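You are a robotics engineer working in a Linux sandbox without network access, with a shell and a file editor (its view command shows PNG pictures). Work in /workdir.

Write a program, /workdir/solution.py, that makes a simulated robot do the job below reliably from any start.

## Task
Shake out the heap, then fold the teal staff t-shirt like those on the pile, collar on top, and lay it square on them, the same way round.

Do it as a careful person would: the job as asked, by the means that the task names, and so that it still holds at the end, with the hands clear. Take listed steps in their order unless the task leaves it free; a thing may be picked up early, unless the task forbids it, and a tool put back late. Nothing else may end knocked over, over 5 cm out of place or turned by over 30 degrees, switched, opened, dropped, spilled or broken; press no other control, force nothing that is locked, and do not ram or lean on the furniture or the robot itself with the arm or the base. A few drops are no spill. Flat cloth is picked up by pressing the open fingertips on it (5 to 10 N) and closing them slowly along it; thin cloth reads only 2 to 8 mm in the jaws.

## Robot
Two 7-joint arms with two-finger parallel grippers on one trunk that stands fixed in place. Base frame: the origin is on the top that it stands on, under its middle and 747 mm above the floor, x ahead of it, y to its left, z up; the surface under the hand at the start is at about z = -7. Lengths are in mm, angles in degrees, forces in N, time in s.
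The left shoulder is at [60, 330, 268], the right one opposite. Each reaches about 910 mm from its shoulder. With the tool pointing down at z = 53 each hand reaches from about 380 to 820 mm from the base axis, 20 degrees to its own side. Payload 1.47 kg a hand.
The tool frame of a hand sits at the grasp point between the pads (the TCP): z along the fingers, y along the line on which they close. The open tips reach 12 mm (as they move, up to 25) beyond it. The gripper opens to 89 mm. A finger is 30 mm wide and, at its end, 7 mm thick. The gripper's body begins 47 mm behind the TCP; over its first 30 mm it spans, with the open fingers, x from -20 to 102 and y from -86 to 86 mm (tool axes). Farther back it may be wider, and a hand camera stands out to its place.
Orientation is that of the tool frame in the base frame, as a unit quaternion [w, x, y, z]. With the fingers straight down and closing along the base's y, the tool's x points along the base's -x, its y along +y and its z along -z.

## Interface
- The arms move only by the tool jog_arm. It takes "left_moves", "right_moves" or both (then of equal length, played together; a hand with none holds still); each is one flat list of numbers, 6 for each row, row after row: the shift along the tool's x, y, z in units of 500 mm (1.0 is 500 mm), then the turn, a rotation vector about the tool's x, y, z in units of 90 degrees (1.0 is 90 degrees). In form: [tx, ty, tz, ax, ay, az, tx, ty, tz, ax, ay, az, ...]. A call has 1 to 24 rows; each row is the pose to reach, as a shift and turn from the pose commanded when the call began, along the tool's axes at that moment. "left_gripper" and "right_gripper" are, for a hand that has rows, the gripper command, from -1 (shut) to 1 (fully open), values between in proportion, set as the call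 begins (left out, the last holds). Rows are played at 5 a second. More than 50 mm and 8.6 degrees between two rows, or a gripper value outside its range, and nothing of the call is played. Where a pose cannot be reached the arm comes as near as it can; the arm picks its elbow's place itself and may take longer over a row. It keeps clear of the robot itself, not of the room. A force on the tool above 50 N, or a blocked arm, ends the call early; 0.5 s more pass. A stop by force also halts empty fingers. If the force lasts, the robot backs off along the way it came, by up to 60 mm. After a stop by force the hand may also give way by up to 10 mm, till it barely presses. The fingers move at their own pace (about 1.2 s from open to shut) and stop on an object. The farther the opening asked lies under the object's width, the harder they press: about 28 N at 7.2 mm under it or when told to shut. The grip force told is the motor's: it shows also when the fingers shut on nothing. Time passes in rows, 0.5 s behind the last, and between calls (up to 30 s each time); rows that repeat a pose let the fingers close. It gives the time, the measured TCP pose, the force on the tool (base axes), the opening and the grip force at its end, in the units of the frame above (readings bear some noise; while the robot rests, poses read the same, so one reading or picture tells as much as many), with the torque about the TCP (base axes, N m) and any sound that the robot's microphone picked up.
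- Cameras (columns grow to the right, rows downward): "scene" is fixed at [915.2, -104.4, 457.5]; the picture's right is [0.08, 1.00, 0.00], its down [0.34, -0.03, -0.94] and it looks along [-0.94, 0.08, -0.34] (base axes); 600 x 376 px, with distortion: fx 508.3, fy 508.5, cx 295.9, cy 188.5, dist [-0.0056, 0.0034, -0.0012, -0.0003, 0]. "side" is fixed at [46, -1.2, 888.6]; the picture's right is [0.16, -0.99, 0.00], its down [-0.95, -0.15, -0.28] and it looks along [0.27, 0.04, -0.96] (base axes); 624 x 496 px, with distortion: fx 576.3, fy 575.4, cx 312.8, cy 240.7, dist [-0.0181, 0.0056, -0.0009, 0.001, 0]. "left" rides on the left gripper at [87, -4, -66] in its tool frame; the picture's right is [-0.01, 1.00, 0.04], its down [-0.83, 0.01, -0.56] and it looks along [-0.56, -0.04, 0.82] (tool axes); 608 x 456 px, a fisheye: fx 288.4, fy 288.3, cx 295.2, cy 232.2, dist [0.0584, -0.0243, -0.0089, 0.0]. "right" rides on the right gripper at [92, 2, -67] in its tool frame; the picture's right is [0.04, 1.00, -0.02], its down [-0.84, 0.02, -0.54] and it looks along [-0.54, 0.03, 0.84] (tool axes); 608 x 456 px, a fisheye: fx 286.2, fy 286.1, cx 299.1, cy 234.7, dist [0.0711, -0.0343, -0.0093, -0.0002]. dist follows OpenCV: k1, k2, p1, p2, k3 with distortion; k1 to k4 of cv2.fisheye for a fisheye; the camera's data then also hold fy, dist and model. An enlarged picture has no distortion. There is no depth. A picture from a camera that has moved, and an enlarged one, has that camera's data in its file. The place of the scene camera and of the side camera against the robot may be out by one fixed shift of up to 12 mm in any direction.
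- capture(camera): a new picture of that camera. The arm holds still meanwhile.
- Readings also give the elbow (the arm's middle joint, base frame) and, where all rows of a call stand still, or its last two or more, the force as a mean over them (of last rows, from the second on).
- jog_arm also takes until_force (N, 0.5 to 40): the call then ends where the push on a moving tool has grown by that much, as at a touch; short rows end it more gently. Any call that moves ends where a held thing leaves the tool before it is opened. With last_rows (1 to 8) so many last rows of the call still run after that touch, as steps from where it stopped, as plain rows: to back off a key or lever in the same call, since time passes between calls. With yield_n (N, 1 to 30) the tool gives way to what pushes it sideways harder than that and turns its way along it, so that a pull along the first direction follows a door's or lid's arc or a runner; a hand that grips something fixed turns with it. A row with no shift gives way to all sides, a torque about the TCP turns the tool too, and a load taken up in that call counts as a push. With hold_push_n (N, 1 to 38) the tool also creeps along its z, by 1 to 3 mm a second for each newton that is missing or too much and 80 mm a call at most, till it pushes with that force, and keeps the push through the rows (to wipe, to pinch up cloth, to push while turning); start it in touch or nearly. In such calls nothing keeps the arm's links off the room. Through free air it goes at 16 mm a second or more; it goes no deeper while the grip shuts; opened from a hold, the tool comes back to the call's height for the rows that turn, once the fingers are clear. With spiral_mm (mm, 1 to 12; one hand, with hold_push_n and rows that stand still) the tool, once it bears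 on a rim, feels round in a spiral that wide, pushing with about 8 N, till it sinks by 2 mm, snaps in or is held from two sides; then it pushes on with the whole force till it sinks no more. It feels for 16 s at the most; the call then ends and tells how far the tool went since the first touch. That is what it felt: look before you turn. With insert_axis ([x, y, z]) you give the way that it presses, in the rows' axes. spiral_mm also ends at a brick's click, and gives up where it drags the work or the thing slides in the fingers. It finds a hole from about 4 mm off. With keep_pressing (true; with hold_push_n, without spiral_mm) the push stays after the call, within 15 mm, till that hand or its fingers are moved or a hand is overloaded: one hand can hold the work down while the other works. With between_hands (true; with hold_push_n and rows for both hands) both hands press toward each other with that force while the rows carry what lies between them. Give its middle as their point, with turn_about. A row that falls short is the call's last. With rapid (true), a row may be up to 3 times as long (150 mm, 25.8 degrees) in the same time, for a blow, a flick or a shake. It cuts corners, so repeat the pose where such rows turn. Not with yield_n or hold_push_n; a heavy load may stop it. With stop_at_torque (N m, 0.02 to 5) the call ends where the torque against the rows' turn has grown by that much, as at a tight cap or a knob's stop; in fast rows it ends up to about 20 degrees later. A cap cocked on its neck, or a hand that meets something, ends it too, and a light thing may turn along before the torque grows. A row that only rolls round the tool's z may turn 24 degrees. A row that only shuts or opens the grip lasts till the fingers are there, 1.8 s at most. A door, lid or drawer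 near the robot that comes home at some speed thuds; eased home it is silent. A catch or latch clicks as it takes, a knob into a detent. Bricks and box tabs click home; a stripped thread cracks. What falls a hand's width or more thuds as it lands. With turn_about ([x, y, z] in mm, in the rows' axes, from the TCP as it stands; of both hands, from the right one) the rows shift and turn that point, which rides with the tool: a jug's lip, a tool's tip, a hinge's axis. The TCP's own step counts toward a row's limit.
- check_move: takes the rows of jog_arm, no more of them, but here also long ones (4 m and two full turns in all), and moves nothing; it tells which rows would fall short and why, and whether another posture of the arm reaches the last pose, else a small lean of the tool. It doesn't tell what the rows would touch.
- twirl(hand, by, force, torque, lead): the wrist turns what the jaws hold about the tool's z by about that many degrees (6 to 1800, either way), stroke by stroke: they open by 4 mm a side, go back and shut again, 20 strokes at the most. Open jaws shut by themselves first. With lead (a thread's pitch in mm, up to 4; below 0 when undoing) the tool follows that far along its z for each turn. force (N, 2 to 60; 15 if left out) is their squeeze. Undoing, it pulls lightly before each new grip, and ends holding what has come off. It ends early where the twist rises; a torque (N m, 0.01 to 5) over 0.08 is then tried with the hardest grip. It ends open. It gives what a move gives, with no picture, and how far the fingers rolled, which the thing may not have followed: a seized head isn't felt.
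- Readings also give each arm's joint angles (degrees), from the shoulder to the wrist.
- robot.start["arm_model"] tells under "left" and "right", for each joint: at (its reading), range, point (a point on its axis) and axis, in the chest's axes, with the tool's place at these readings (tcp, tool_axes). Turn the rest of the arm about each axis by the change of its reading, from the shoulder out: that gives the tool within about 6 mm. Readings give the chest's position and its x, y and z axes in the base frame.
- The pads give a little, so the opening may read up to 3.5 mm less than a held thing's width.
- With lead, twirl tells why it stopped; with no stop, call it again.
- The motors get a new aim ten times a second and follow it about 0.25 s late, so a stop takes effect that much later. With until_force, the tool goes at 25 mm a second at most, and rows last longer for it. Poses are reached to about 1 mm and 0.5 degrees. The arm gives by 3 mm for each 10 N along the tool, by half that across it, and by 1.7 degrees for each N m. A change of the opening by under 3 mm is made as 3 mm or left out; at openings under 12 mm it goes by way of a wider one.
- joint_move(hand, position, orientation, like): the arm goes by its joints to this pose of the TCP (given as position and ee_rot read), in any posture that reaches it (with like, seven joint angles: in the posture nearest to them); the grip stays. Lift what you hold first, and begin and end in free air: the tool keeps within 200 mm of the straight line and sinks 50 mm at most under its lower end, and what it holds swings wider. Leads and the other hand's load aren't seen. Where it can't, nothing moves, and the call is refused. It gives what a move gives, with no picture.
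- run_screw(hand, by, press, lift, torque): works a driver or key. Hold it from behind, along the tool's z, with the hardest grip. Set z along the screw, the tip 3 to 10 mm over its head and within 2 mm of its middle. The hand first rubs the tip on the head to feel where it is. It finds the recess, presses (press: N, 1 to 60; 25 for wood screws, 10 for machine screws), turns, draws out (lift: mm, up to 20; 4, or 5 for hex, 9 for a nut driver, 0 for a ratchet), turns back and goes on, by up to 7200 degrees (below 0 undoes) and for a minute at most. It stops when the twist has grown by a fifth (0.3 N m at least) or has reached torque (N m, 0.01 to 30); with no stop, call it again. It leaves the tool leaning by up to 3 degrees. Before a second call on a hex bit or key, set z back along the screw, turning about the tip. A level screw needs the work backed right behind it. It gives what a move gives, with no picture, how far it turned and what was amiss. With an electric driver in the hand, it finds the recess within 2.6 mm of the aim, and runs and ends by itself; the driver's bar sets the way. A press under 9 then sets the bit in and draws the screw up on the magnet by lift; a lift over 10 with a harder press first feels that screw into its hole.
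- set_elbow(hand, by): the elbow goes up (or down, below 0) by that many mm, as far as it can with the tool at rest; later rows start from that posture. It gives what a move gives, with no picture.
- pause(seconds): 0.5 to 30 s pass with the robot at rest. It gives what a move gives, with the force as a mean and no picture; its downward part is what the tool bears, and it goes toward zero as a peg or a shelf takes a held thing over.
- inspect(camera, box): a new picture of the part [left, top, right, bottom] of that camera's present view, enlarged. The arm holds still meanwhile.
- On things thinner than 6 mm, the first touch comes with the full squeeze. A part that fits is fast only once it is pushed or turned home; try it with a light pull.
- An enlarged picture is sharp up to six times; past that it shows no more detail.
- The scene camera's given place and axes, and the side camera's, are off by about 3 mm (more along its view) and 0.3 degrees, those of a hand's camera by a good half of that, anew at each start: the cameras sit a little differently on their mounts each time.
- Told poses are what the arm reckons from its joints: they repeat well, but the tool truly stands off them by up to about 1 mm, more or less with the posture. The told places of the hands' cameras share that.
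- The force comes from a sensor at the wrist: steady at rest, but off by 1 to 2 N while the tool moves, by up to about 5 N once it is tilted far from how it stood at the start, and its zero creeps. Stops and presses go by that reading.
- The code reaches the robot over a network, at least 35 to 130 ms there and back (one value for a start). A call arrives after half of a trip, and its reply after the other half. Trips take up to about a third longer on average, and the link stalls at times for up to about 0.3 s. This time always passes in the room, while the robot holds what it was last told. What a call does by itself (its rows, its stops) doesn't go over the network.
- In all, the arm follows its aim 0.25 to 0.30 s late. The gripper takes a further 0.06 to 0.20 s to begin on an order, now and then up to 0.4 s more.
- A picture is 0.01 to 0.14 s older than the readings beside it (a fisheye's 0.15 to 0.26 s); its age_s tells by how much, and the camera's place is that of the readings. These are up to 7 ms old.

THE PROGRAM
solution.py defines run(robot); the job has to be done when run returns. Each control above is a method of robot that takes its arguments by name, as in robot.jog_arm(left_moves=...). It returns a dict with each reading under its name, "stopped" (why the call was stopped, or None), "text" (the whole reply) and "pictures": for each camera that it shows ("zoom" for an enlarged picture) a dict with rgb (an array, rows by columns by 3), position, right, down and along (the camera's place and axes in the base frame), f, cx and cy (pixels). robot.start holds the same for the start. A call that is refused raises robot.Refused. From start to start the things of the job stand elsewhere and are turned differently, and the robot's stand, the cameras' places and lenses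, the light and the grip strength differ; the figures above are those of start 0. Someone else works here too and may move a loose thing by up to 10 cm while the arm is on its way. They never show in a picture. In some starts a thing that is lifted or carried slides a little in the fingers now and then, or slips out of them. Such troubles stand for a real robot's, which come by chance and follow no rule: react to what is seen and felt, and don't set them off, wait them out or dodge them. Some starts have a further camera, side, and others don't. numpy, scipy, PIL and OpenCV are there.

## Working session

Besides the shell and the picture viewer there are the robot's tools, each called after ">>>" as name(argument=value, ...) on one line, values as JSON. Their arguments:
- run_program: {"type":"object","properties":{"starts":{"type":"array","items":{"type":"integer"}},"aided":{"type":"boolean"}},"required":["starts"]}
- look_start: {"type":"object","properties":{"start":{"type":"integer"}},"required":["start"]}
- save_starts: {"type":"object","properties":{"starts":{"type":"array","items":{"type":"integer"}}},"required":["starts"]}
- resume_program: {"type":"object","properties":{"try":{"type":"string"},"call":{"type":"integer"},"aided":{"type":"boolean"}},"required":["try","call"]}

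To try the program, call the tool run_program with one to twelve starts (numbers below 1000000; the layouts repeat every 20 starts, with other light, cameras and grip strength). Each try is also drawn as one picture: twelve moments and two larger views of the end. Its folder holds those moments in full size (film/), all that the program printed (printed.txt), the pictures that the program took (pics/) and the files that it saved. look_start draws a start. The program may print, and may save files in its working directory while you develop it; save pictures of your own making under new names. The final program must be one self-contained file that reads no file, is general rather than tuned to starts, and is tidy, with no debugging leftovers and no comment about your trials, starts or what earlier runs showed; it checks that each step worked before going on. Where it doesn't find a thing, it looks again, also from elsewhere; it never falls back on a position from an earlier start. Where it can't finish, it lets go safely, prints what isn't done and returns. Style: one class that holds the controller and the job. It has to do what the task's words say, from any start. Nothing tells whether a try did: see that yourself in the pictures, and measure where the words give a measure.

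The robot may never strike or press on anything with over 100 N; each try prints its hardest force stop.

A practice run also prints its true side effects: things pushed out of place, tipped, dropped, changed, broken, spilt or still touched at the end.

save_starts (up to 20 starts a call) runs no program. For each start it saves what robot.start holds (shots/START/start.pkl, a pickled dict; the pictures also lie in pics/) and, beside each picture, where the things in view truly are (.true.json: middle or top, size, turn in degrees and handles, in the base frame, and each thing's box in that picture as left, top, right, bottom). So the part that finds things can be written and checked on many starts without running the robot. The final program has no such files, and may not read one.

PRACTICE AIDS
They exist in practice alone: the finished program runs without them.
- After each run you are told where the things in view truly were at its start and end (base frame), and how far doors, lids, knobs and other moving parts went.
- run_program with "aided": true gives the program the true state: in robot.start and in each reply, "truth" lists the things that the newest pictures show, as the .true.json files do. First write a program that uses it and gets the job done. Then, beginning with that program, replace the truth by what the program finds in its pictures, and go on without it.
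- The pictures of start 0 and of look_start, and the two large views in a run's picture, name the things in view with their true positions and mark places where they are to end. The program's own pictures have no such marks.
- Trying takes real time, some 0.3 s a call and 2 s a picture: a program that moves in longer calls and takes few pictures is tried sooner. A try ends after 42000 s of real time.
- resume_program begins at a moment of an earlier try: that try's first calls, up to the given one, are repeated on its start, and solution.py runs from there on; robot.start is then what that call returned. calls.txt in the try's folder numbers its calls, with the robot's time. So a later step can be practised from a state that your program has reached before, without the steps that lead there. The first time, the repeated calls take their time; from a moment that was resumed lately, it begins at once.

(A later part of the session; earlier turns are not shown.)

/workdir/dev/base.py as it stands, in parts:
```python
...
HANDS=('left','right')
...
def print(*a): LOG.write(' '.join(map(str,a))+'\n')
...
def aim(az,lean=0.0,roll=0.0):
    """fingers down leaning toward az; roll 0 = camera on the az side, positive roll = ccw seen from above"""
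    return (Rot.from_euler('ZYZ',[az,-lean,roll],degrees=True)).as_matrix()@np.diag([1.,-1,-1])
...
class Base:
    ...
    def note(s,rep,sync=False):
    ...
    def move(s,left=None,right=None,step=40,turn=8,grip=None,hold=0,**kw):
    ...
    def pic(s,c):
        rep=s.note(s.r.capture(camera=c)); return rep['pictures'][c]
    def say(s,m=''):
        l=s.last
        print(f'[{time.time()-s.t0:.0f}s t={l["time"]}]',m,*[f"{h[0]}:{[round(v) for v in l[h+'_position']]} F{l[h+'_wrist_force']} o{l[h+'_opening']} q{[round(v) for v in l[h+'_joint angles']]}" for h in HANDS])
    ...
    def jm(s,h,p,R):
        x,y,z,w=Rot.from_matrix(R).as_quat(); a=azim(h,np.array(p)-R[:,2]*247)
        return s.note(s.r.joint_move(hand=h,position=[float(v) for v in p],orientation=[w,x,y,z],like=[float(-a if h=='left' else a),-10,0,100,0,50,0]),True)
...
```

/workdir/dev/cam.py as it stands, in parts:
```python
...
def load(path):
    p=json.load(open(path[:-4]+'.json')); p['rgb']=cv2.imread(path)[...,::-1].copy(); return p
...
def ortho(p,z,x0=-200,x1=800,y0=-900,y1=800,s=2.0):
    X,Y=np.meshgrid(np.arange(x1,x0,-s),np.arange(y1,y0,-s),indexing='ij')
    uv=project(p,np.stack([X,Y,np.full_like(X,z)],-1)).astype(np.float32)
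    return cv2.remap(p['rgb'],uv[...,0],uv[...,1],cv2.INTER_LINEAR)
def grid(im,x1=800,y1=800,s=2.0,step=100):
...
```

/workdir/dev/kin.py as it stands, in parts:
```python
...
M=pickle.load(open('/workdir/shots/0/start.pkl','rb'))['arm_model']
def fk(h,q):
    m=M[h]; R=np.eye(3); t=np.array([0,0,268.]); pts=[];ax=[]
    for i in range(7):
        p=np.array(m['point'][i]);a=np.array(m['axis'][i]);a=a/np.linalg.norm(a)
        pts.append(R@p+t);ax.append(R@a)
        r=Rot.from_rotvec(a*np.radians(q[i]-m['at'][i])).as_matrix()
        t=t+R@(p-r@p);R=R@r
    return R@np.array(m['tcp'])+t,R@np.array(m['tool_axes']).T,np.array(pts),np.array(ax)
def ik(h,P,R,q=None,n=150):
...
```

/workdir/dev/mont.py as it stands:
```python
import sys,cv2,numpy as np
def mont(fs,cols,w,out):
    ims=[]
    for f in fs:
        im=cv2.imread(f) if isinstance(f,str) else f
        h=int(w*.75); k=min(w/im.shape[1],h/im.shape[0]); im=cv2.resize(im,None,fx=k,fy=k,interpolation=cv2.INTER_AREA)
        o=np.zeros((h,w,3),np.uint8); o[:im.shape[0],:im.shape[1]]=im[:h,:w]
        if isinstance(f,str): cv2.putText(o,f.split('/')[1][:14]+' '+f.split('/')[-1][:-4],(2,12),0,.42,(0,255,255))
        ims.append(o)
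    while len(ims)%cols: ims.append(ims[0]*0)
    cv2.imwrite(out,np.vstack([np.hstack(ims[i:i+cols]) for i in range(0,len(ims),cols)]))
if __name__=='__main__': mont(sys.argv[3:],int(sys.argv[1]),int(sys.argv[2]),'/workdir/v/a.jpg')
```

```bash
cd /workdir; ls runs/005_start7; for i in 7 12 18; do echo == $i; tail -n +6 $(find runs/005_start$i -name log.txt) | cut -c1-210; done; for i in 0 8 9 15 19; do head -1 $(find runs/005_start$i -name log.txt); done
```

```text
calls.txt
film
film.png
log.txt
pics
printed.txt
solution.py
== 7
[305s t=25.9] high l:[400, 122, 938] F[-0.1, 0.0, -2.1] o3.7 q[35, -16, -2, 60, -2, 46, 1] r:[330, -230, 560] F[0.0, 1.4, 0.2] o88.8 q[76, -110, -48, 165, -5, 8, -46]
[378s t=30.7] shaken l:[400, 122, 938] F[-0.7, 0.7, -2.1] o3.7 q[35, -16, -2, 61, -2, 46, 1] r:[330, -230, 560] F[0.1, 1.3, 0.1] o88.8 q[76, -110, -48, 165, -5, 8, -46]
   H,H,S,S,N [[361, 117, 172], [481, 116, 391], [412, 111, 967], [443, 44, 263], [350, 129, 598]] 0.07 967.0
   H,H,S,S,N [[360, 117, 172], [481, 116, 391], [412, 112, 967], [442, 44, 263], [349, 130, 598]] 0.07 967.0
[490s t=37.8] air l:[400, 122, 938] F[-0.8, 0.1, -2.5] o3.7 q[35, -17, -2, 61, -2, 46, 1] r:[452, 53, 291] F[-0.1, 0.8, 0.1] o2.2 q[93, 30, -54, 147, -2, -77, 24]
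[571s t=41.6] two l:[559, 561, 678] F[-0.4, -2.2, -0.9] o4.1 q[62, -35, -67, 79, 7, 54, -41] r:[560, -100, 680] F[0.3, 2.5, -0.8] o2.2 q[-24, -22, 37, 97, 24, 31, -11]
[604s t=43.0] stretch l:[559, 580, 677] F[-0.3, -4.2, -0.9] o3.3 q[65, -35, -70, 76, 7, 56, -42] r:[560, -98, 679] F[0.2, 4.0, -0.8] o2.2 q[-24, -22, 38, 97, 24, 31, -11]
  STOP stopped in row 2 (left hand): the arm was blocked (forearm on something outside); the comm
[626s t=44.0] shaken l:[561, 578, 629] F[-0.9, -2.0, -1.5] o3.3 q[59, -39, -66, 88, 7, 49, -45] r:[558, -92, 629] F[0.9, 5.1, -4.3] o2.2 q[-19, -25, 36, 107, 26, 25, -13]
   H,H,S,S,N [[597, -32, 154], [597, 372, 123], [583, 568, 648], [532, -100, 611], [549, 218, 526]] 0.16 660.0
  STOP stopped in row 2 (left hand): the arm was blocked (forearm on something outside); the comm
[655s t=45.2] edge l:[574, 580, 622] F[-0.3, -2.6, -1.3] o3.3 q[62, -37, -70, 86, 8, 49, -44] r:[575, -95, 628] F[0.7, 1.6, -2.0] o2.2 q[-21, -22, 38, 105, 24, 23, -13]
  STOP stopped in row 12 (left hand): the arm was blocked (forearm on something outside); the com
[724s t=48.9] dragged l:[394, 570, 348] F[0.3, -3.3, -0.4] o3.3 q[11, -42, -46, 132, -6, 57, -39] r:[393, -95, 351] F[-0.3, 2.6, -0.5] o2.2 q[-9, -50, 38, 141, 30, 49, 3]
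  STOP stopped in row 2 (left hand): the arm was blocked (forearm on something outside); the comm
   H,H,S,S,N [[521, -12, 7], [506, 426, 0], [357, 482, -1], [442, -79, 69], [320, 143, 0]] 0.31 87.0
[776s t=53.3] end l:[391, 567, 343] F[0.1, -0.2, -0.1] o88.4 q[6, -40, -43, 133, -2, 56, -44] r:[385, -97, 343] F[-0.1, -0.2, 0.3] o88.8 q[25, -40, 13, 144, -6, 44, 32]
[778s t=56.4]  l:[391, 567, 343] F[0.1, -0.1, -0.1] o88.4 q[6, -40, -43, 133, -2, 56, -44] r:[385, -97, 343] F[0.0, -0.3, 0.2] o88.8 q[25, -40, 13, 144, -6, 44, 32]
Mon Jan  4 14:46:49 2027
== 12
  STOP stopped in row 6 (right hand): the arm was blocked; the commanded pose is now the measured
[258s t=21.7] high l:[314, 112, 104] F[-0.1, 0.0, 0.0] o3.9 q[38, -14, 2, 155, 1, 39, 11] r:[451, -280, 479] F[-0.3, 0.0, -0.4] o88.8 q[29, -54, -20, 142, -4, 35, -2]
  STOP stopped in row 2 (left hand): the force on the tool passed its limit at 570 N (the reading
[285s t=22.8] shaken l:[319, 108, 29] F[-0.4, 0.5, 5.0] o3.9 q[38, 1, 3, 156, -1, 23, 12] r:[451, -280, 479] F[-0.1, -0.3, -0.3] o88.8 q[29, -54, -20, 142, -4, 35, -2]
   H,H,S,S,N [[238, 56, 2], [205, 158, 0], [344, 92, 16], [169, 76, -1], [249, 260, 3]] 0.11 142.0
  resync right [ 107.9 -264.2  280.2] 35.1 None
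   H,H,S,S,N [[238, 56, 2], [205, 158, 0], [344, 92, 16], [169, 76, -1], [249, 260, 3]] 0.11 142.0
[480s t=29.6] air l:[319, 108, 29] F[-1.1, 0.7, 8.0] o3.9 q[38, 1, 3, 156, -1, 23, 12] r:[351, -198, 310] F[-0.4, -0.2, -0.3] o0.0 q[52, -116, -70, 181, -86, 47, 26]
  resync left [-10.7 -31.8 -39.2] 3.6 None
[598s t=34.6] two l:[549, 724, 641] F[-0.2, 0.1, -1.1] o3.9 q[104, -46, -99, 26, -4, 85, -48] r:[560, 27, 679] F[-0.3, 0.3, -0.6] o0.0 q[136, -22, -72, 78, -68, 53, 48]
  resync left [ -0.1 -18.9  -0.2] 0.1 None
[612s t=35.5] stretch l:[549, 725, 641] F[-0.4, 0.0, -1.0] o3.9 q[104, -46, -99, 25, -5, 85, -48] r:[561, 26, 679] F[-0.4, -0.1, -0.4] o0.0 q[136, -22, -72, 78, -68, 53, 48]
  resync left [  0.  -19.1  -0.8] 0.0 None
[623s t=36.3] stretch l:[549, 726, 640] F[-0.1, -0.3, -1.3] o3.9 q[105, -46, -99, 24, -5, 86, -48] r:[561, 26, 679] F[-0.1, -0.1, -0.4] o0.0 q[136, -22, -72, 78, -68, 53, 48]
  resync left [  0.1 -19.   -0.5] 0.2 None
[635s t=37.2] stretch l:[549, 727, 639] F[-0.4, -0.1, -1.2] o3.9 q[105, -47, -99, 24, -5, 86, -48] r:[561, 26, 679] F[-0.2, -0.1, -0.4] o0.0 q[136, -22, -72, 78, -68, 53, 48]
  resync left [ -1.1 -19.3  -0.3] 0.1 None
[646s t=38.0] stretch l:[548, 728, 639] F[-0.2, 0.1, -1.1] o3.9 q[105, -47, -99, 24, -5, 86, -48] r:[561, 26, 679] F[-0.1, -0.1, -0.4] o0.0 q[136, -22, -72, 78, -68, 53, 48]
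  resync left [  0.7 -19.3  -0.8] 0.1 None
[659s t=38.9] stretch l:[549, 729, 638] F[-0.2, -0.1, -1.1] o3.9 q[105, -47, -99, 24, -5, 86, -49] r:[561, 26, 679] F[-0.2, -0.3, -0.4] o0.0 q[136, -22, -72, 78, -68, 53, 48]
[765s t=45.2] shaken l:[549, 729, 638] F[-0.3, 0.2, -1.1] o3.9 q[104, -46, -104, 25, 1, 85, -50] r:[561, 26, 680] F[-0.1, -0.1, -0.6] o0.0 q[136, -21, -73, 78, -67, 52, 47]
   H,H,S,S,N [[514, 778, -142], [635, 745, 93], [574, 717, 660], [640, 713, -37], [524, 639, 293]] 0.07 660.0
  resync left [-45.5   9.2 515.4] 23.9 None
  resync right [0.000e+00 4.000e-01 5.392e+02] 26.7 None
[790s t=46.6] edge l:[554, 728, 635] F[-0.2, -0.2, -1.4] o3.9 q[105, -46, -105, 25, 1, 85, -50] r:[600, 26, 659] F[0.5, -0.5, -0.3] o0.0 q[145, -22, -85, 76, -67, 48, 46]
[860s t=51.7] dragged l:[199, 715, 41] F[0.1, -0.1, -1.5] o3.9 q[48, -19, -121, 140, -30, 34, -48] r:[203, 27, 38] F[-0.1, -0.1, -0.2] o0.0 q[176, -20, -111, 145, -35, 33, 94]
   H,H,S,S,N [[96, 690, -740], [237, 758, -726], [244, 630, -649], [243, 783, -741], [278, 629, -737]] 0.11 -601.0
[911s t=58.3] end l:[480, 396, 502] F[0.0, 0.0, 0.0] o88.8 q[8, -32, -13, 114, -4, 64, -4] r:[480, 47, 500] F[-0.5, 0.0, 0.0] o88.8 q[164, -13, -99, 78, -44, 83, 62]
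[913s t=61.5]  l:[480, 396, 502] F[-0.1, 0.0, 0.0] o88.8 q[8, -32, -13, 114, -4, 64, -4] r:[480, 47, 500] F[-0.5, 0.0, 0.0] o88.8 q[164, -13, -99, 78, -44, 83, 62]
Mon Jan  4 14:50:06 2027
== 18
[327s t=25.9] high l:[400, 121, 938] F[-0.4, 0.6, -2.6] o4.1 q[37, -17, -3, 61, -2, 45, 1] r:[330, -231, 560] F[1.7, 2.7, -1.5] o88.7 q[76, -111, -48, 165, -5, 8, -46]
[405s t=30.7] shaken l:[400, 121, 938] F[-0.9, 0.5, -2.4] o4.1 q[38, -16, -4, 61, -4, 46, 2] r:[330, -230, 559] F[1.5, 2.6, -1.3] o88.7 q[76, -111, -48, 165, -5, 7, -46]
   H,H,S,S,N [[326, 131, 188], [455, 169, 399], [422, 116, 963], [478, 53, 273], [350, 39, 603]] 0.09 963.0
   H,H,S,S,N [[327, 139, 187], [460, 168, 399], [422, 116, 963], [475, 52, 273], [348, 41, 603]] 0.09 963.0
[616s t=43.2] air l:[399, 121, 938] F[-0.8, 0.2, -2.6] o4.1 q[38, -17, -4, 61, -4, 45, 2] r:[332, 142, 217] F[0.4, 2.1, -0.2] o3.6 q[173, -96, -98, 146, -10, -80, -91]
  STOP stopped in row 10 (left hand): the arm was blocked (upper arm on something outside); the c
  STOP stopped in row 6 (left hand): the arm was blocked; the commanded pose is now the measured 
[851s t=54.7] shaken l:[379, 302, 649] F[-1.1, 0.4, -1.3] o88.7 q[46, -76, -28, 148, -19, 4, -6] r:[391, 11, 714] F[0.0, 1.3, -1.5] o3.6 q[27, -33, 17, 117, 34, 5, -24]
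   H,H,S,S,N [[384, 12, 677], [342, 9, 359], [420, 103, 35], [389, 78, 254], [453, -24, 107]] 0.07 746.0
  STOP stopped in row 1 (left hand): the arm was blocked (forearm on something outside); the comm
   H,H,S,S,N [[384, 12, 677], [343, 10, 359], [420, 102, 35], [389, 78, 254], [452, -24, 107]] 0.07 746.0
[925s t=60.4] air l:[378, 280, 644] F[-1.0, 0.3, -1.3] o0.0 q[45, -74, -27, 149, -27, 3, 2] r:[391, 11, 714] F[0.1, 1.2, -1.7] o3.6 q[27, -33, 17, 117, 34, 5, -24]
  STOP stopped in row 4 (left hand): the arm was blocked; the commanded pose is now the measured 
[941s t=61.6] two l:[443, 308, 656] F[-0.9, 0.6, -1.1] o0.0 q[49, -63, -31, 134, -25, 15, -1] r:[455, -10, 699] F[1.5, -1.2, -3.4] o3.6 q[10, -29, 23, 111, 26, 14, -14]
  STOP stopped in row 1 (left hand): the arm was blocked (forearm on something outside); the comm
[965s t=63.3] stretch l:[443, 308, 654] F[-0.9, 0.4, -1.3] o0.0 q[46, -62, -29, 135, -18, 15, -7] r:[451, -8, 702] F[-0.3, 0.6, -1.4] o3.6 q[11, -29, 23, 111, 26, 14, -15]
[976s t=64.1] stretch l:[443, 328, 654] F[-0.8, 0.5, -1.3] o0.0 q[47, -64, -31, 134, -18, 17, -9] r:[451, -8, 702] F[-0.2, 0.6, -1.4] o3.6 q[11, -29, 23, 111, 26, 14, -15]
  STOP stopped in row 1 (left hand): the arm was blocked (forearm on something outside); the comm
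[989s t=65.0] stretch l:[444, 333, 653] F[-1.1, 0.4, -1.2] o0.0 q[48, -65, -32, 134, -18, 17, -10] r:[451, -8, 702] F[-0.3, 0.7, -1.3] o3.6 q[11, -29, 23, 111, 26, 14, -15]
  STOP stopped in row 1 (left hand): the arm was blocked (forearm on something outside); the comm
[1001s t=66.0] stretch l:[444, 331, 651] F[-1.0, 0.5, -1.4] o0.0 q[48, -65, -32, 134, -18, 18, -10] r:[451, -8, 702] F[-0.2, 0.7, -1.3] o3.6 q[11, -29, 23, 111, 26, 14, -15]
  STOP stopped in row 1 (left hand): the arm was blocked (forearm on something outside); the comm
[1016s t=66.9] stretch l:[443, 329, 648] F[-0.8, 0.3, -1.4] o0.0 q[48, -65, -32, 134, -18, 18, -11] r:[451, -8, 702] F[-0.2, 0.7, -1.5] o3.6 q[11, -29, 23, 111, 26, 14, -15]
  STOP stopped in row 2 (left hand): the arm was blocked; the commanded pose is now the measured 
[1044s t=68.6] shaken l:[445, 311, 574] F[-0.6, 0.1, -1.4] o0.0 q[45, -68, -34, 147, -20, 10, -12] r:[450, -7, 639] F[-0.1, 0.5, -1.3] o3.6 q[17, -31, 21, 123, 31, 3, -20]
   H,H,S,S,N [[439, -7, 603], [400, 23, 284], [517, 94, -6], [457, 60, 172], [498, -43, 25]] 0.07 669.0
  STOP stopped in row 2 (left hand): the arm was blocked (forearm on something outside); the comm
[1063s t=69.8] edge l:[467, 310, 574] F[-0.9, 0.2, -1.3] o0.0 q[48, -64, -37, 144, -20, 8, -14] r:[474, -11, 633] F[0.9, 1.7, -1.1] o3.6 q[20, -27, 18, 121, 31, 2, -22]
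  STOP stopped in row 5 (left hand): the arm was blocked (upper arm on something outside); the co
[1095s t=72.1] dragged l:[435, 311, 483] F[-0.5, 0.3, -1.2] o0.0 q[35, -68, -31, 153, -18, 22, -8] r:[426, -17, 536] F[-0.5, 0.0, -0.7] o3.6 q[8, -40, 28, 133, 28, 16, -6]
  STOP stopped in row 2 (left hand): the arm was blocked (upper arm on something outside); the co
   H,H,S,S,N [[401, -93, 129], [333, -7, 10], [563, 74, -6], [418, 49, -6], [472, -45, -6]] 0.13 146.0
[1151s t=77.3] end l:[439, 311, 470] F[-0.8, 0.5, -1.2] o88.7 q[34, -68, -32, 155, -19, 20, -8] r:[416, -19, 520] F[-0.5, 0.1, 0.3] o88.7 q[59, -38, -14, 134, -55, 23, 56]
[1153s t=80.2]  l:[439, 311, 470] F[-0.8, 0.6, -1.2] o88.7 q[34, -68, -32, 155, -19, 20, -8] r:[416, -19, 520] F[-0.5, 0.2, 0.2] o88.7 q[59, -38, -14, 134, -55, 23, 56]
Mon Jan  4 14:52:57 2027
Mon Jan  4 14:34:19 2027
Mon Jan  4 14:35:03 2027
Mon Jan  4 14:33:44 2027
Mon Jan  4 14:33:48 2027
Mon Jan  4 14:35:26 2027
```

View /workdir/runs/005_start7/film.png

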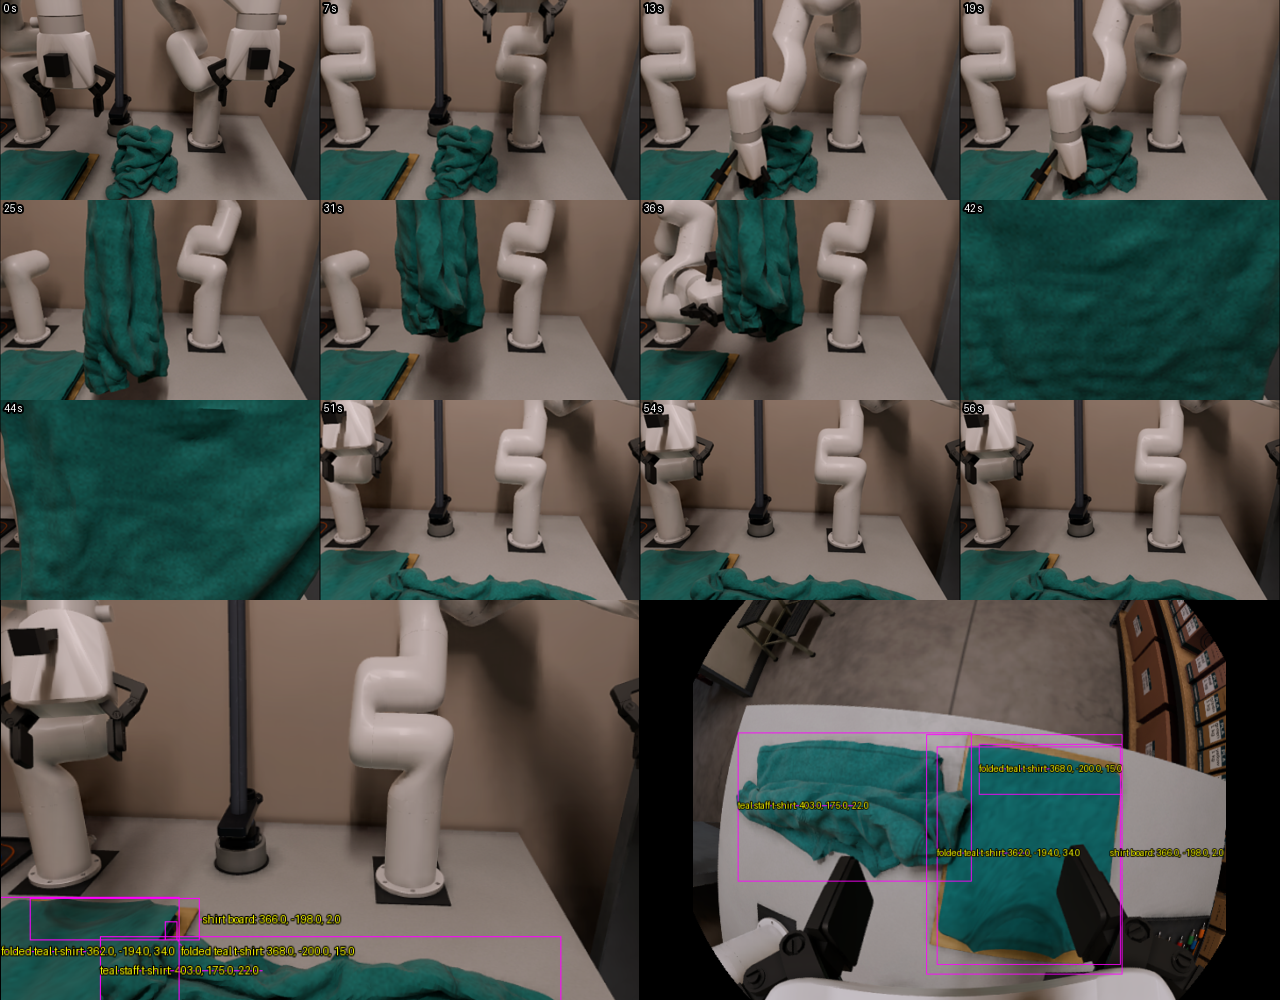

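```bash
cd /workdir
cat > dev/e4.py <<'EOF'
import pickle
def run(robot):
    s=Base(robot); D=[]
    rng=np.random.default_rng(int(robot.start['left_position'][1]))
    s.jm('left',(600,250,450),aim(0,34)); s.jm('right',(600,-300,450),aim(0,34)); s.say('home')
    s.pic('left'); s.pic('right')
    s.move(left=((520,330,450),aim(120,60,180)),right=((520,-300,450),aim(-120,60,180))); s.say()
    s.pic('left'); s.pic('right')
    s.move(left=((620,200,300),aim(110,50,180)),right=((620,-200,300),aim(-110,50,180))); s.say()
    s.pic('left'); s.pic('right')
    s.jm('left',(600,250,450),aim(0,34)); s.jm('right',(600,-300,450),aim(0,34)); s.say('home')
    for k in range(70):
        g={}
        for h,sg in (('left',1),('right',-1)):
            w=np.array([rng.uniform(400,550),sg*rng.uniform(230,450),rng.uniform(470,700)])
            R=aim(rng.uniform(-25,25),rng.uniform(-10,90),rng.uniform(-60,60)); g[h]=(w+R[:,2]*247,R)
        a={h:(s.last[h+'_joint angles'],s.cmd[h]) for h in HANDS}; t=s.last['time']; step=rng.choice([20,48])
        s.move(step=step,**g)
        D.append((a,g,step,{h:s.last[h+'_joint angles'] for h in HANDS},s.last['time']-t,s.last['stopped']))
        if s.last['stopped']: break
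        if k%10==9:
            s.say('before hold'); s.move(left=(None,None),right=(None,None),hold=10); s.say('after hold')
        if k%30==29:
            s.note(robot.set_elbow(hand='left',by=100)); s.say('elbow')
    pickle.dump(D,open('kin.pkl','wb'))
EOF
cat dev/base.py dev/e4.py > solution.py
```

```text
(no output)
```

>>> run_program(starts=[0,12], aided=true)

```text
start 0: the program ran to its end; ended at 38 s after 19 calls; force stops 0; side effects: store door is still touched; picture: runs/006_start0/film.png
truly, at the start (base frame, mm): teal staff t-shirt middle [278.0, -43.0, 32.0], its own corners (two of the hem, then the upper outer ends) [[282.0, 49.0, -5.0], [319.0, -49.0, -5.0], [163.0, 23.0, 7.0], [355.0, 30.0, -6.0]], the middle of its top edge [271.0, -162.0, -2.0], 13% lying open; folded teal t-shirt middle [374.0, -372.0, 29.0]; folded teal t-shirt middle [379.0, -379.0, 11.0]; shirt board middle [378.0, -377.0, -3.0], turned 76.0 degrees
truly, at the end (base frame, mm): teal staff t-shirt middle [278.0, -43.0, 32.0], its own corners (two of the hem, then the upper outer ends) [[282.0, 49.0, -5.0], [319.0, -49.0, -5.0], [163.0, 23.0, 7.0], [355.0, 30.0, -6.0]], the middle of its top edge [271.0, -162.0, -2.0], 13% lying open

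start 12: the program ran to its end; ended at 268 s after 91 calls; force stops 0; side effects: none; picture: runs/006_start12/film.png
truly, at the start (base frame, mm): teal staff t-shirt middle [224.0, 148.0, 42.0], its own corners (two of the hem, then the upper outer ends) [[238.0, 55.0, 2.0], [205.0, 158.0, 0.0], [354.0, 76.0, 10.0], [169.0, 76.0, -1.0]], the middle of its top edge [249.0, 259.0, 3.0], 12% lying open; folded teal t-shirt middle [372.0, -193.0, 34.0]; folded teal t-shirt middle [379.0, -198.0, 15.0]; shirt board middle [377.0, -197.0, 2.0], turned 97.0 degrees
truly, at the end (base frame, mm): teal staff t-shirt middle [224.0, 148.0, 42.0], its own corners (two of the hem, then the upper outer ends) [[238.0, 55.0, 2.0], [205.0, 158.0, 0.0], [354.0, 76.0, 10.0], [169.0, 76.0, -1.0]], the middle of its top edge [249.0, 259.0, 3.0], 12% lying open; boxed spool middle [568.0, -795.0, 313.0], turned -177.0 degrees; boxed spool middle [483.0, -805.0, 313.0], turned -177.0 degrees; boxed spool middle [654.0, -802.0, 313.0], turned -177.0 degrees; boxed spool middle [399.0, -819.0, 313.0], turned -177.0 degrees; boxed spool middle [738.0, -789.0, 313.0], turned -177.0 degrees; orange plug middle [259.0, -437.0, 9.0], turned 93.0 degrees; folded teal t-shirt middle [372.0, -193.0, 34.0]; green plug middle [247.0, -473.0, 9.0], turned 93.0 degrees; folded teal t-shirt middle [379.0, -198.0, 15.0]; blue plug middle [233.0, -456.0, 9.0], turned 93.0 degrees; boxed spool middle [314.0, -823.0, 313.0], turned -177.0 degrees; red plug middle [236.0, -510.0, 9.0], turned 93.0 degrees; shirt board middle [377.0, -197.0, 2.0], turned 97.0 degrees; green plug middle [254.0, -587.0, 9.0], turned 93.0 degrees; red plug middle [238.0, -552.0, 9.0], turned 93.0 degrees
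```

```bash
cd /workdir; sed 's/ F\[[^]]*\]//g' runs/006_start0/log.txt; sed 's/ F\[[^]]*\]//g' runs/006_start12/log.txt | tail -n +5 | head -8;  python3 dev/mont.py 3 608 $(ls runs/006_start0/pics/*_left.png | tail -3) $(ls runs/006_start12/pics/*_right.png | tail -2) runs/006_start0/film/11*
python3 - <<'EOF'
import pickle,sys; sys.path.insert(0,'dev')
from kin import *
np.set_printoptions(precision=0,suppress=True,linewidth=150)
def sim(h,q,a,b,n=30):
    w=Rot.from_matrix(a[1].T@b[1]).as_rotvec()
    for i in range(1,n+1):
        q,e=ik(h,a[0]+(b[0]-a[0])*i/n,a[1]@Rot.from_rotvec(w*i/n).as_matrix(),q)
    return q
D=pickle.load(open('runs/006_start0/kin.pkl','rb')); print(D[-1][3],fk('left',D[-1][3]['left'])[2][2:5])
D=pickle.load(open('runs/006_start12/kin.pkl','rb'))
for a,g,step,q,t,st in D[:7]:
    for h in a: print(h,step,round(t,1),np.array(a[h][0]),np.array(q[h]),np.array(q[h])-sim(h,a[h][0],a[h][1],g[h]))
EOF
```

```text
[6s t=7.7] home l:[600, 250, 450] o88.8 q[4, -11, 6, 106, -6, 51, 12] r:[601, -300, 450] o88.8 q[12, -12, -7, 107, -5, 51, 7]
  resync left [ 16.3 -18.    0. ] 23.0 None
  resync right [18.1  0.  -0.9] 26.8 None
[10s t=10.9]  l:[536, 312, 450] o88.8 q[20, 44, 0, 22, -42, 141, -53] r:[538, -300, 449] o88.8 q[22, 44, -11, 20, -31, 140, -51]
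  resync left [-43.1  57.9  73.2] 12.0 None
  resync right [-42.4 -50.8  73.1] 13.4 None
[13s t=12.9]  l:[577, 258, 373] o88.8 q[27, 52, -10, 23, -34, 134, -57] r:[578, -251, 373] o88.8 q[29, 52, -20, 24, -25, 133, -57]
[19s t=17.9] home l:[600, 250, 450] o88.8 q[3, -10, 7, 105, -5, 52, 12] r:[600, -300, 450] o88.8 q[11, -12, -6, 107, -5, 51, 6]
  STOP stopped in row 12 (left hand): the arm was blocked; the commanded pose is now the measured
  resync left [-43.1  57.3  73.3] 11.9 None
  resync right [-41.6 -49.4  72.7] 13.3 None
[12s t=12.6]  l:[577, 257, 373] o88.8 q[26, 54, -4, 19, -39, 136, -57] r:[578, -249, 373] o88.8 q[29, 54, -18, 21, -27, 134, -57]
[17s t=18.0] home l:[600, 250, 450] o88.8 q[3, -11, 6, 106, -6, 51, 12] r:[599, -300, 450] o88.8 q[10, -12, -6, 107, -4, 51, 6]
[39s t=49.7] before hold l:[598, 396, 362] o88.8 q[38, -9, -44, 111, -4, 50, 38] r:[745, -281, 408] o88.8 q[73, 37, -83, 98, 50, 27, -2]
[41s t=52.6] after hold l:[598, 396, 362] o88.8 q[39, -9, -44, 111, -4, 50, 38] r:[744, -282, 408] o88.8 q[73, 37, -83, 98, 50, 27, -2]
[67s t=89.8] before hold l:[752, 399, 486] o88.8 q[110, -23, -109, 108, -6, -14, 3] r:[645, -343, 339] o88.8 q[75, 33, -97, 105, 56, 63, -65]
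[69s t=92.6] after hold l:[752, 398, 486] o88.8 q[110, -23, -109, 108, -6, -14, 3] r:[645, -343, 339] o88.8 q[75, 33, -97, 105, 56, 63, -65]
{'left': [59.0, -25.6, -67.2, 136.5, -18.5, -6.0, -21.9], 'right': [-8.7, -16.2, 7.0, 119.5, -103.4, 21.2, 95.1]} [[ -5. 439. 532.]
 [ 46. 448. 541.]
 [372. 427. 414.]]
left 48 2.0 [  3. -11.   6. 106.  -6.  51.  12.] [ -8.  11.  -2.  82.  22.  14. -45.] [ 0.  0. -0. -1. -0.  0.  0.]
right 48 2.0 [ 10. -12.  -6. 107.  -4.  51.   6.] [  7.  -8. -20. 126.   9.  40. -26.] [-1. -0.  1.  0. -0. -0.  0.]
left 48 3.4 [ -8.  11.  -2.  82.  22.  14. -45.] [ -2. -17.  -1. 102.   0.  92.  17.] [ 0.  0. -0. -0. -0.  0. -0.]
right 48 3.4 [  7.  -8. -20. 126.   9.  40. -26.] [ 11. -22.  -6. 106.  -3.  95. -16.] [-0. -0.  0.  0.  0. -0.  0.]
left 20 3.4 [ -2. -17.  -1. 102.   0.  92.  17.] [  5.   1.  -2. 112.   4.  56. -37.] [-0.  0.  0. -0.  0.  0. -0.]
right 20 3.4 [ 11. -22.  -6. 106.  -3.  95. -16.] [ 15.   2.  -6. 114.   0.  58. -38.] [-1.  0.  1. -0.  0.  0.  0.]
left 20 4.3 [  5.   1.  -2. 112.   4.  56. -37.] [  6.  -1.   1.  79.   2. 106.  33.] [-0.  0.  0. -0. -0.  0. -0.]
right 20 4.3 [ 15.   2.  -6. 114.   0.  58. -38.] [  8.   2. -10.  90.   8.  35. -18.] [-1.  0.  1. -1. -1.  0.  1.]
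left 20 4.3 [  6.  -1.   1.  79.   2. 106.  33.] [  61.  -15.  -59.  110.   60.   15. -116.] [-4.  3.  3. -1.  5.  3. -3.]
right 20 4.3 [  8.   2. -10.  90.   8.  35. -18.] [ -2.  -6.  10. 132.   3.  -9.  27.] [-3.  0.  3. -0. -5.  0.  4.]
left 48 1.6 [  61.  -15.  -59.  110.   60.   15. -116.] [  67.    6.  -49.  114.   82.    3. -101.] [-2. -0.  2. -0.  1. -1. -1.]
right 48 1.6 [ -2.  -6.  10. 132.   3.  -9.  27.] [ -8.   3.  -3. 124.  -8. -15.  42.] [-11.  -0.  13.   0.   6.  -0.  -6.]
left 20 3.3 [  67.    6.  -49.  114.   82.    3. -101.] [ 56.   3. -64. 112.   7.  62. -89.] [ 2.  0. -2. -0.  1.  0. -1.]
right 20 3.3 [ -8.   3.  -3. 124.  -8. -15.  42.] [ 49.  19. -59. 110.  22. -25. -63.] [ 3.  1. -5.  0. -2.  1.  4.]
```

View /workdir/v/a.jpg

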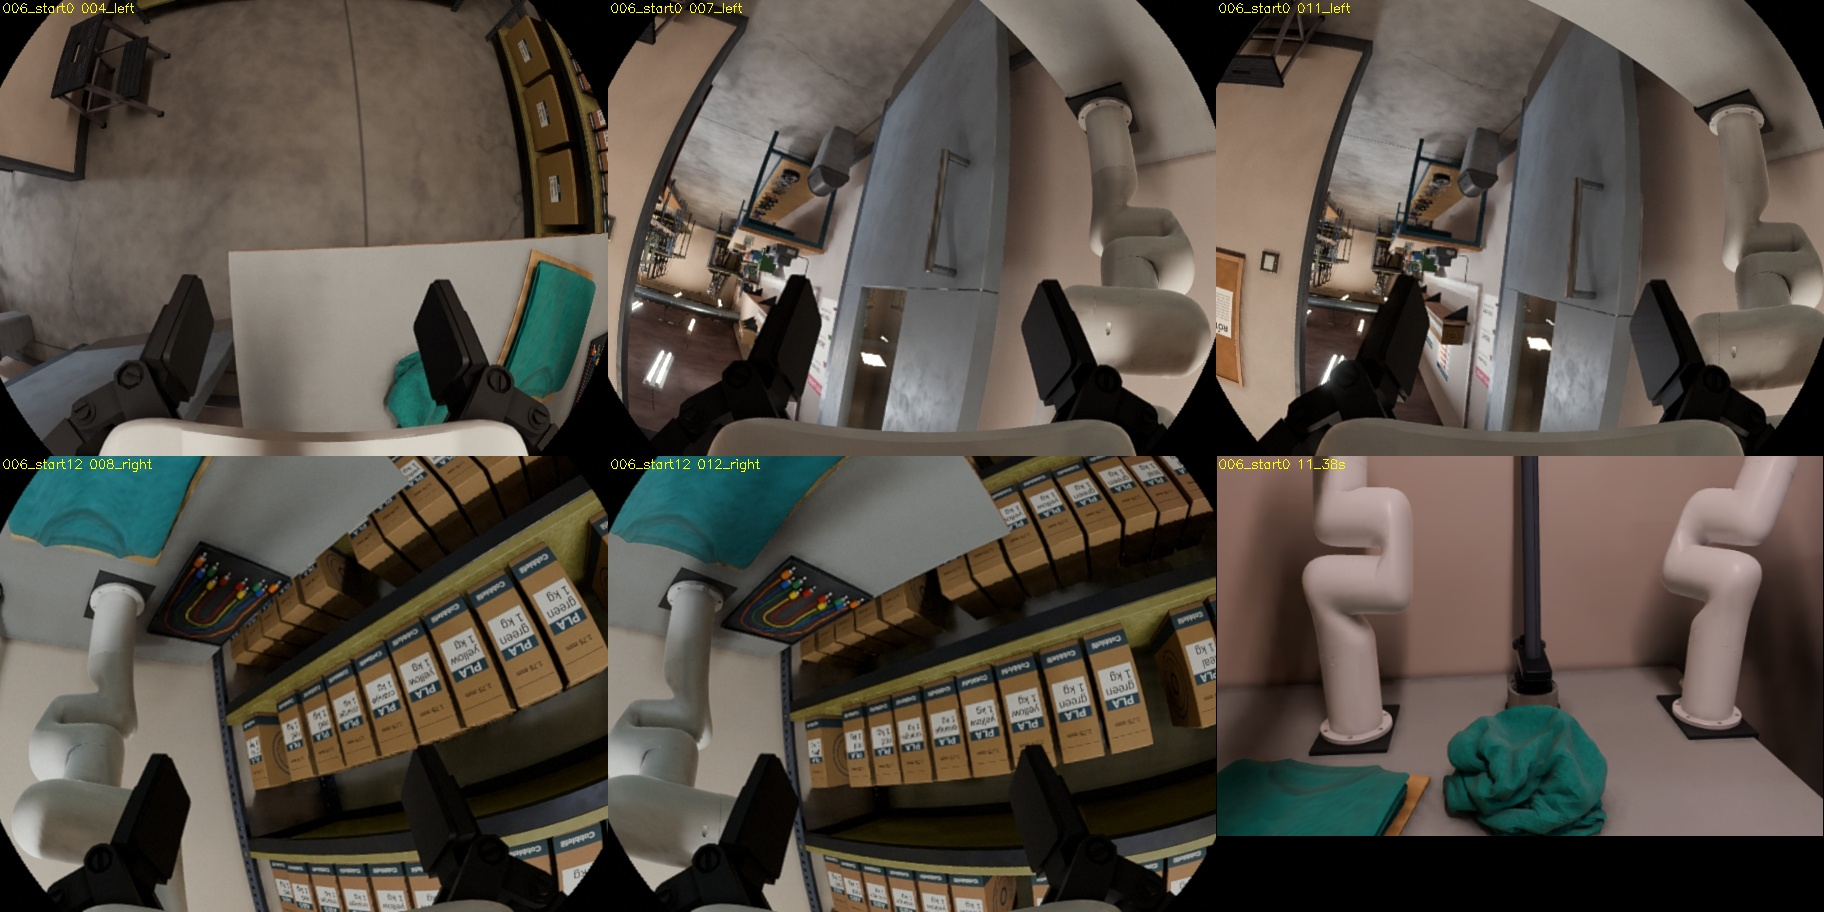

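```bash
cd /workdir; cat >> dev/cam.py <<'EOF'
def ray(p,uv):
    u=(uv[0]-p['cx'])/p['f']; v=(uv[1]-p['cy'])/p.get('fy',p['f'])
    if p.get('model')=='fisheye':
        k=p['dist']; td=np.hypot(u,v); t=td
        for _ in range(30): t=td/(1+t*t*(k[0]+t*t*(k[1]+t*t*(k[2]+t*t*k[3]))))
        u,v,w=u/td*np.sin(t),v/td*np.sin(t),np.cos(t)
    else: w=1
    d=u*np.array(p['right'])+v*np.array(p['down'])+w*np.array(p['along']); return d/np.linalg.norm(d)
def tri(*obs):
    A=0;b=0
    for p,uv in obs:
        d=ray(p,uv); M=np.eye(3)-np.outer(d,d); A=A+M; b=b+M@np.array(p['position'])
    return np.linalg.solve(A,b)
def onz(p,uv,z):
    d=ray(p,uv); return np.array(p['position'])+d*(z-p['position'][2])/d[2]
EOF
python3 - <<'EOF'
import sys; sys.path.insert(0,'dev')
from cam import *
from kin import *
np.set_printoptions(precision=0,suppress=True)
a=load('runs/006_start0/pics/007_left.png'); b=load('runs/006_start0/pics/011_left.png'); c=load('runs/006_start0/pics/004_left.png')
for n,u,v in (('door edge',(360,290),(396,312)),('edge back',(389,290),(425,310)),('hinge',(237,287),(297,290)),('handle top',(320,268),(356,295)),('handle bot',(337,150),(362,180))): print(n,tri((a,u),(b,v)))
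print('table corner',onz(c,(229,252),-7),onz(c,(241,425),-7),onz(c,(600,234),-7))
s=load('shots/0/pics/000_scene.png'); print('back edge',onz(s,(200,222),-7),onz(s,(440,207),-7))
print('floor/wall',onz(a,(405,68),-747),onz(a,(425,57),-747))
s=load('shots/7/pics/000_scene.png')
print(fk('right',[76,-110,-48,165,-5,8,-46])[2][2:5]); print(fk('left',[59,-39,-66,88,7,49,-45])[2][2:5]); print(fk('left',[46,-76,-28,148,-19,4,-6])[2][2:5]);print(fk('left',[48,-64,-37,144,-19,4,-6])[2][2:5])
ims=[grid(ortho(load(f'shots/{i}/pics/000_scene.png'),-4,x0=-400,x1=700,s=3.5),x1=700,s=3.5) for i in (2,3,17,18)]
cv2.imwrite('v/a.jpg',np.hstack(ims)[...,::-1])
EOF
```

```text
door edge [205. 555. 401.]
edge back [155. 524. 393.]
hinge [  91. 1198.  409.]
handle top [276. 594. 375.]
handle bot [291. 580. 154.]
table corner [592. 407.  -7.] [190. 395.  -7.] [ 638. -606.   -7.]
back edge [-153. -233.   -7.] [-196.  339.   -7.]
floor/wall [-298.  791. -747.] [-288.  665. -747.]
[[  -7. -597.  168.]
 [  28. -618.  201.]
 [ 208. -401.  410.]]
[[-35. 488. 496.]
 [ 15. 499. 509.]
 [307. 615. 666.]]
[[-138.  535.  339.]
 [-112.  544.  384.]
 [ 176.  412.  535.]]
[[-116.  526.  396.]
 [ -80.  533.  434.]
 [ 239.  416.  522.]]
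```

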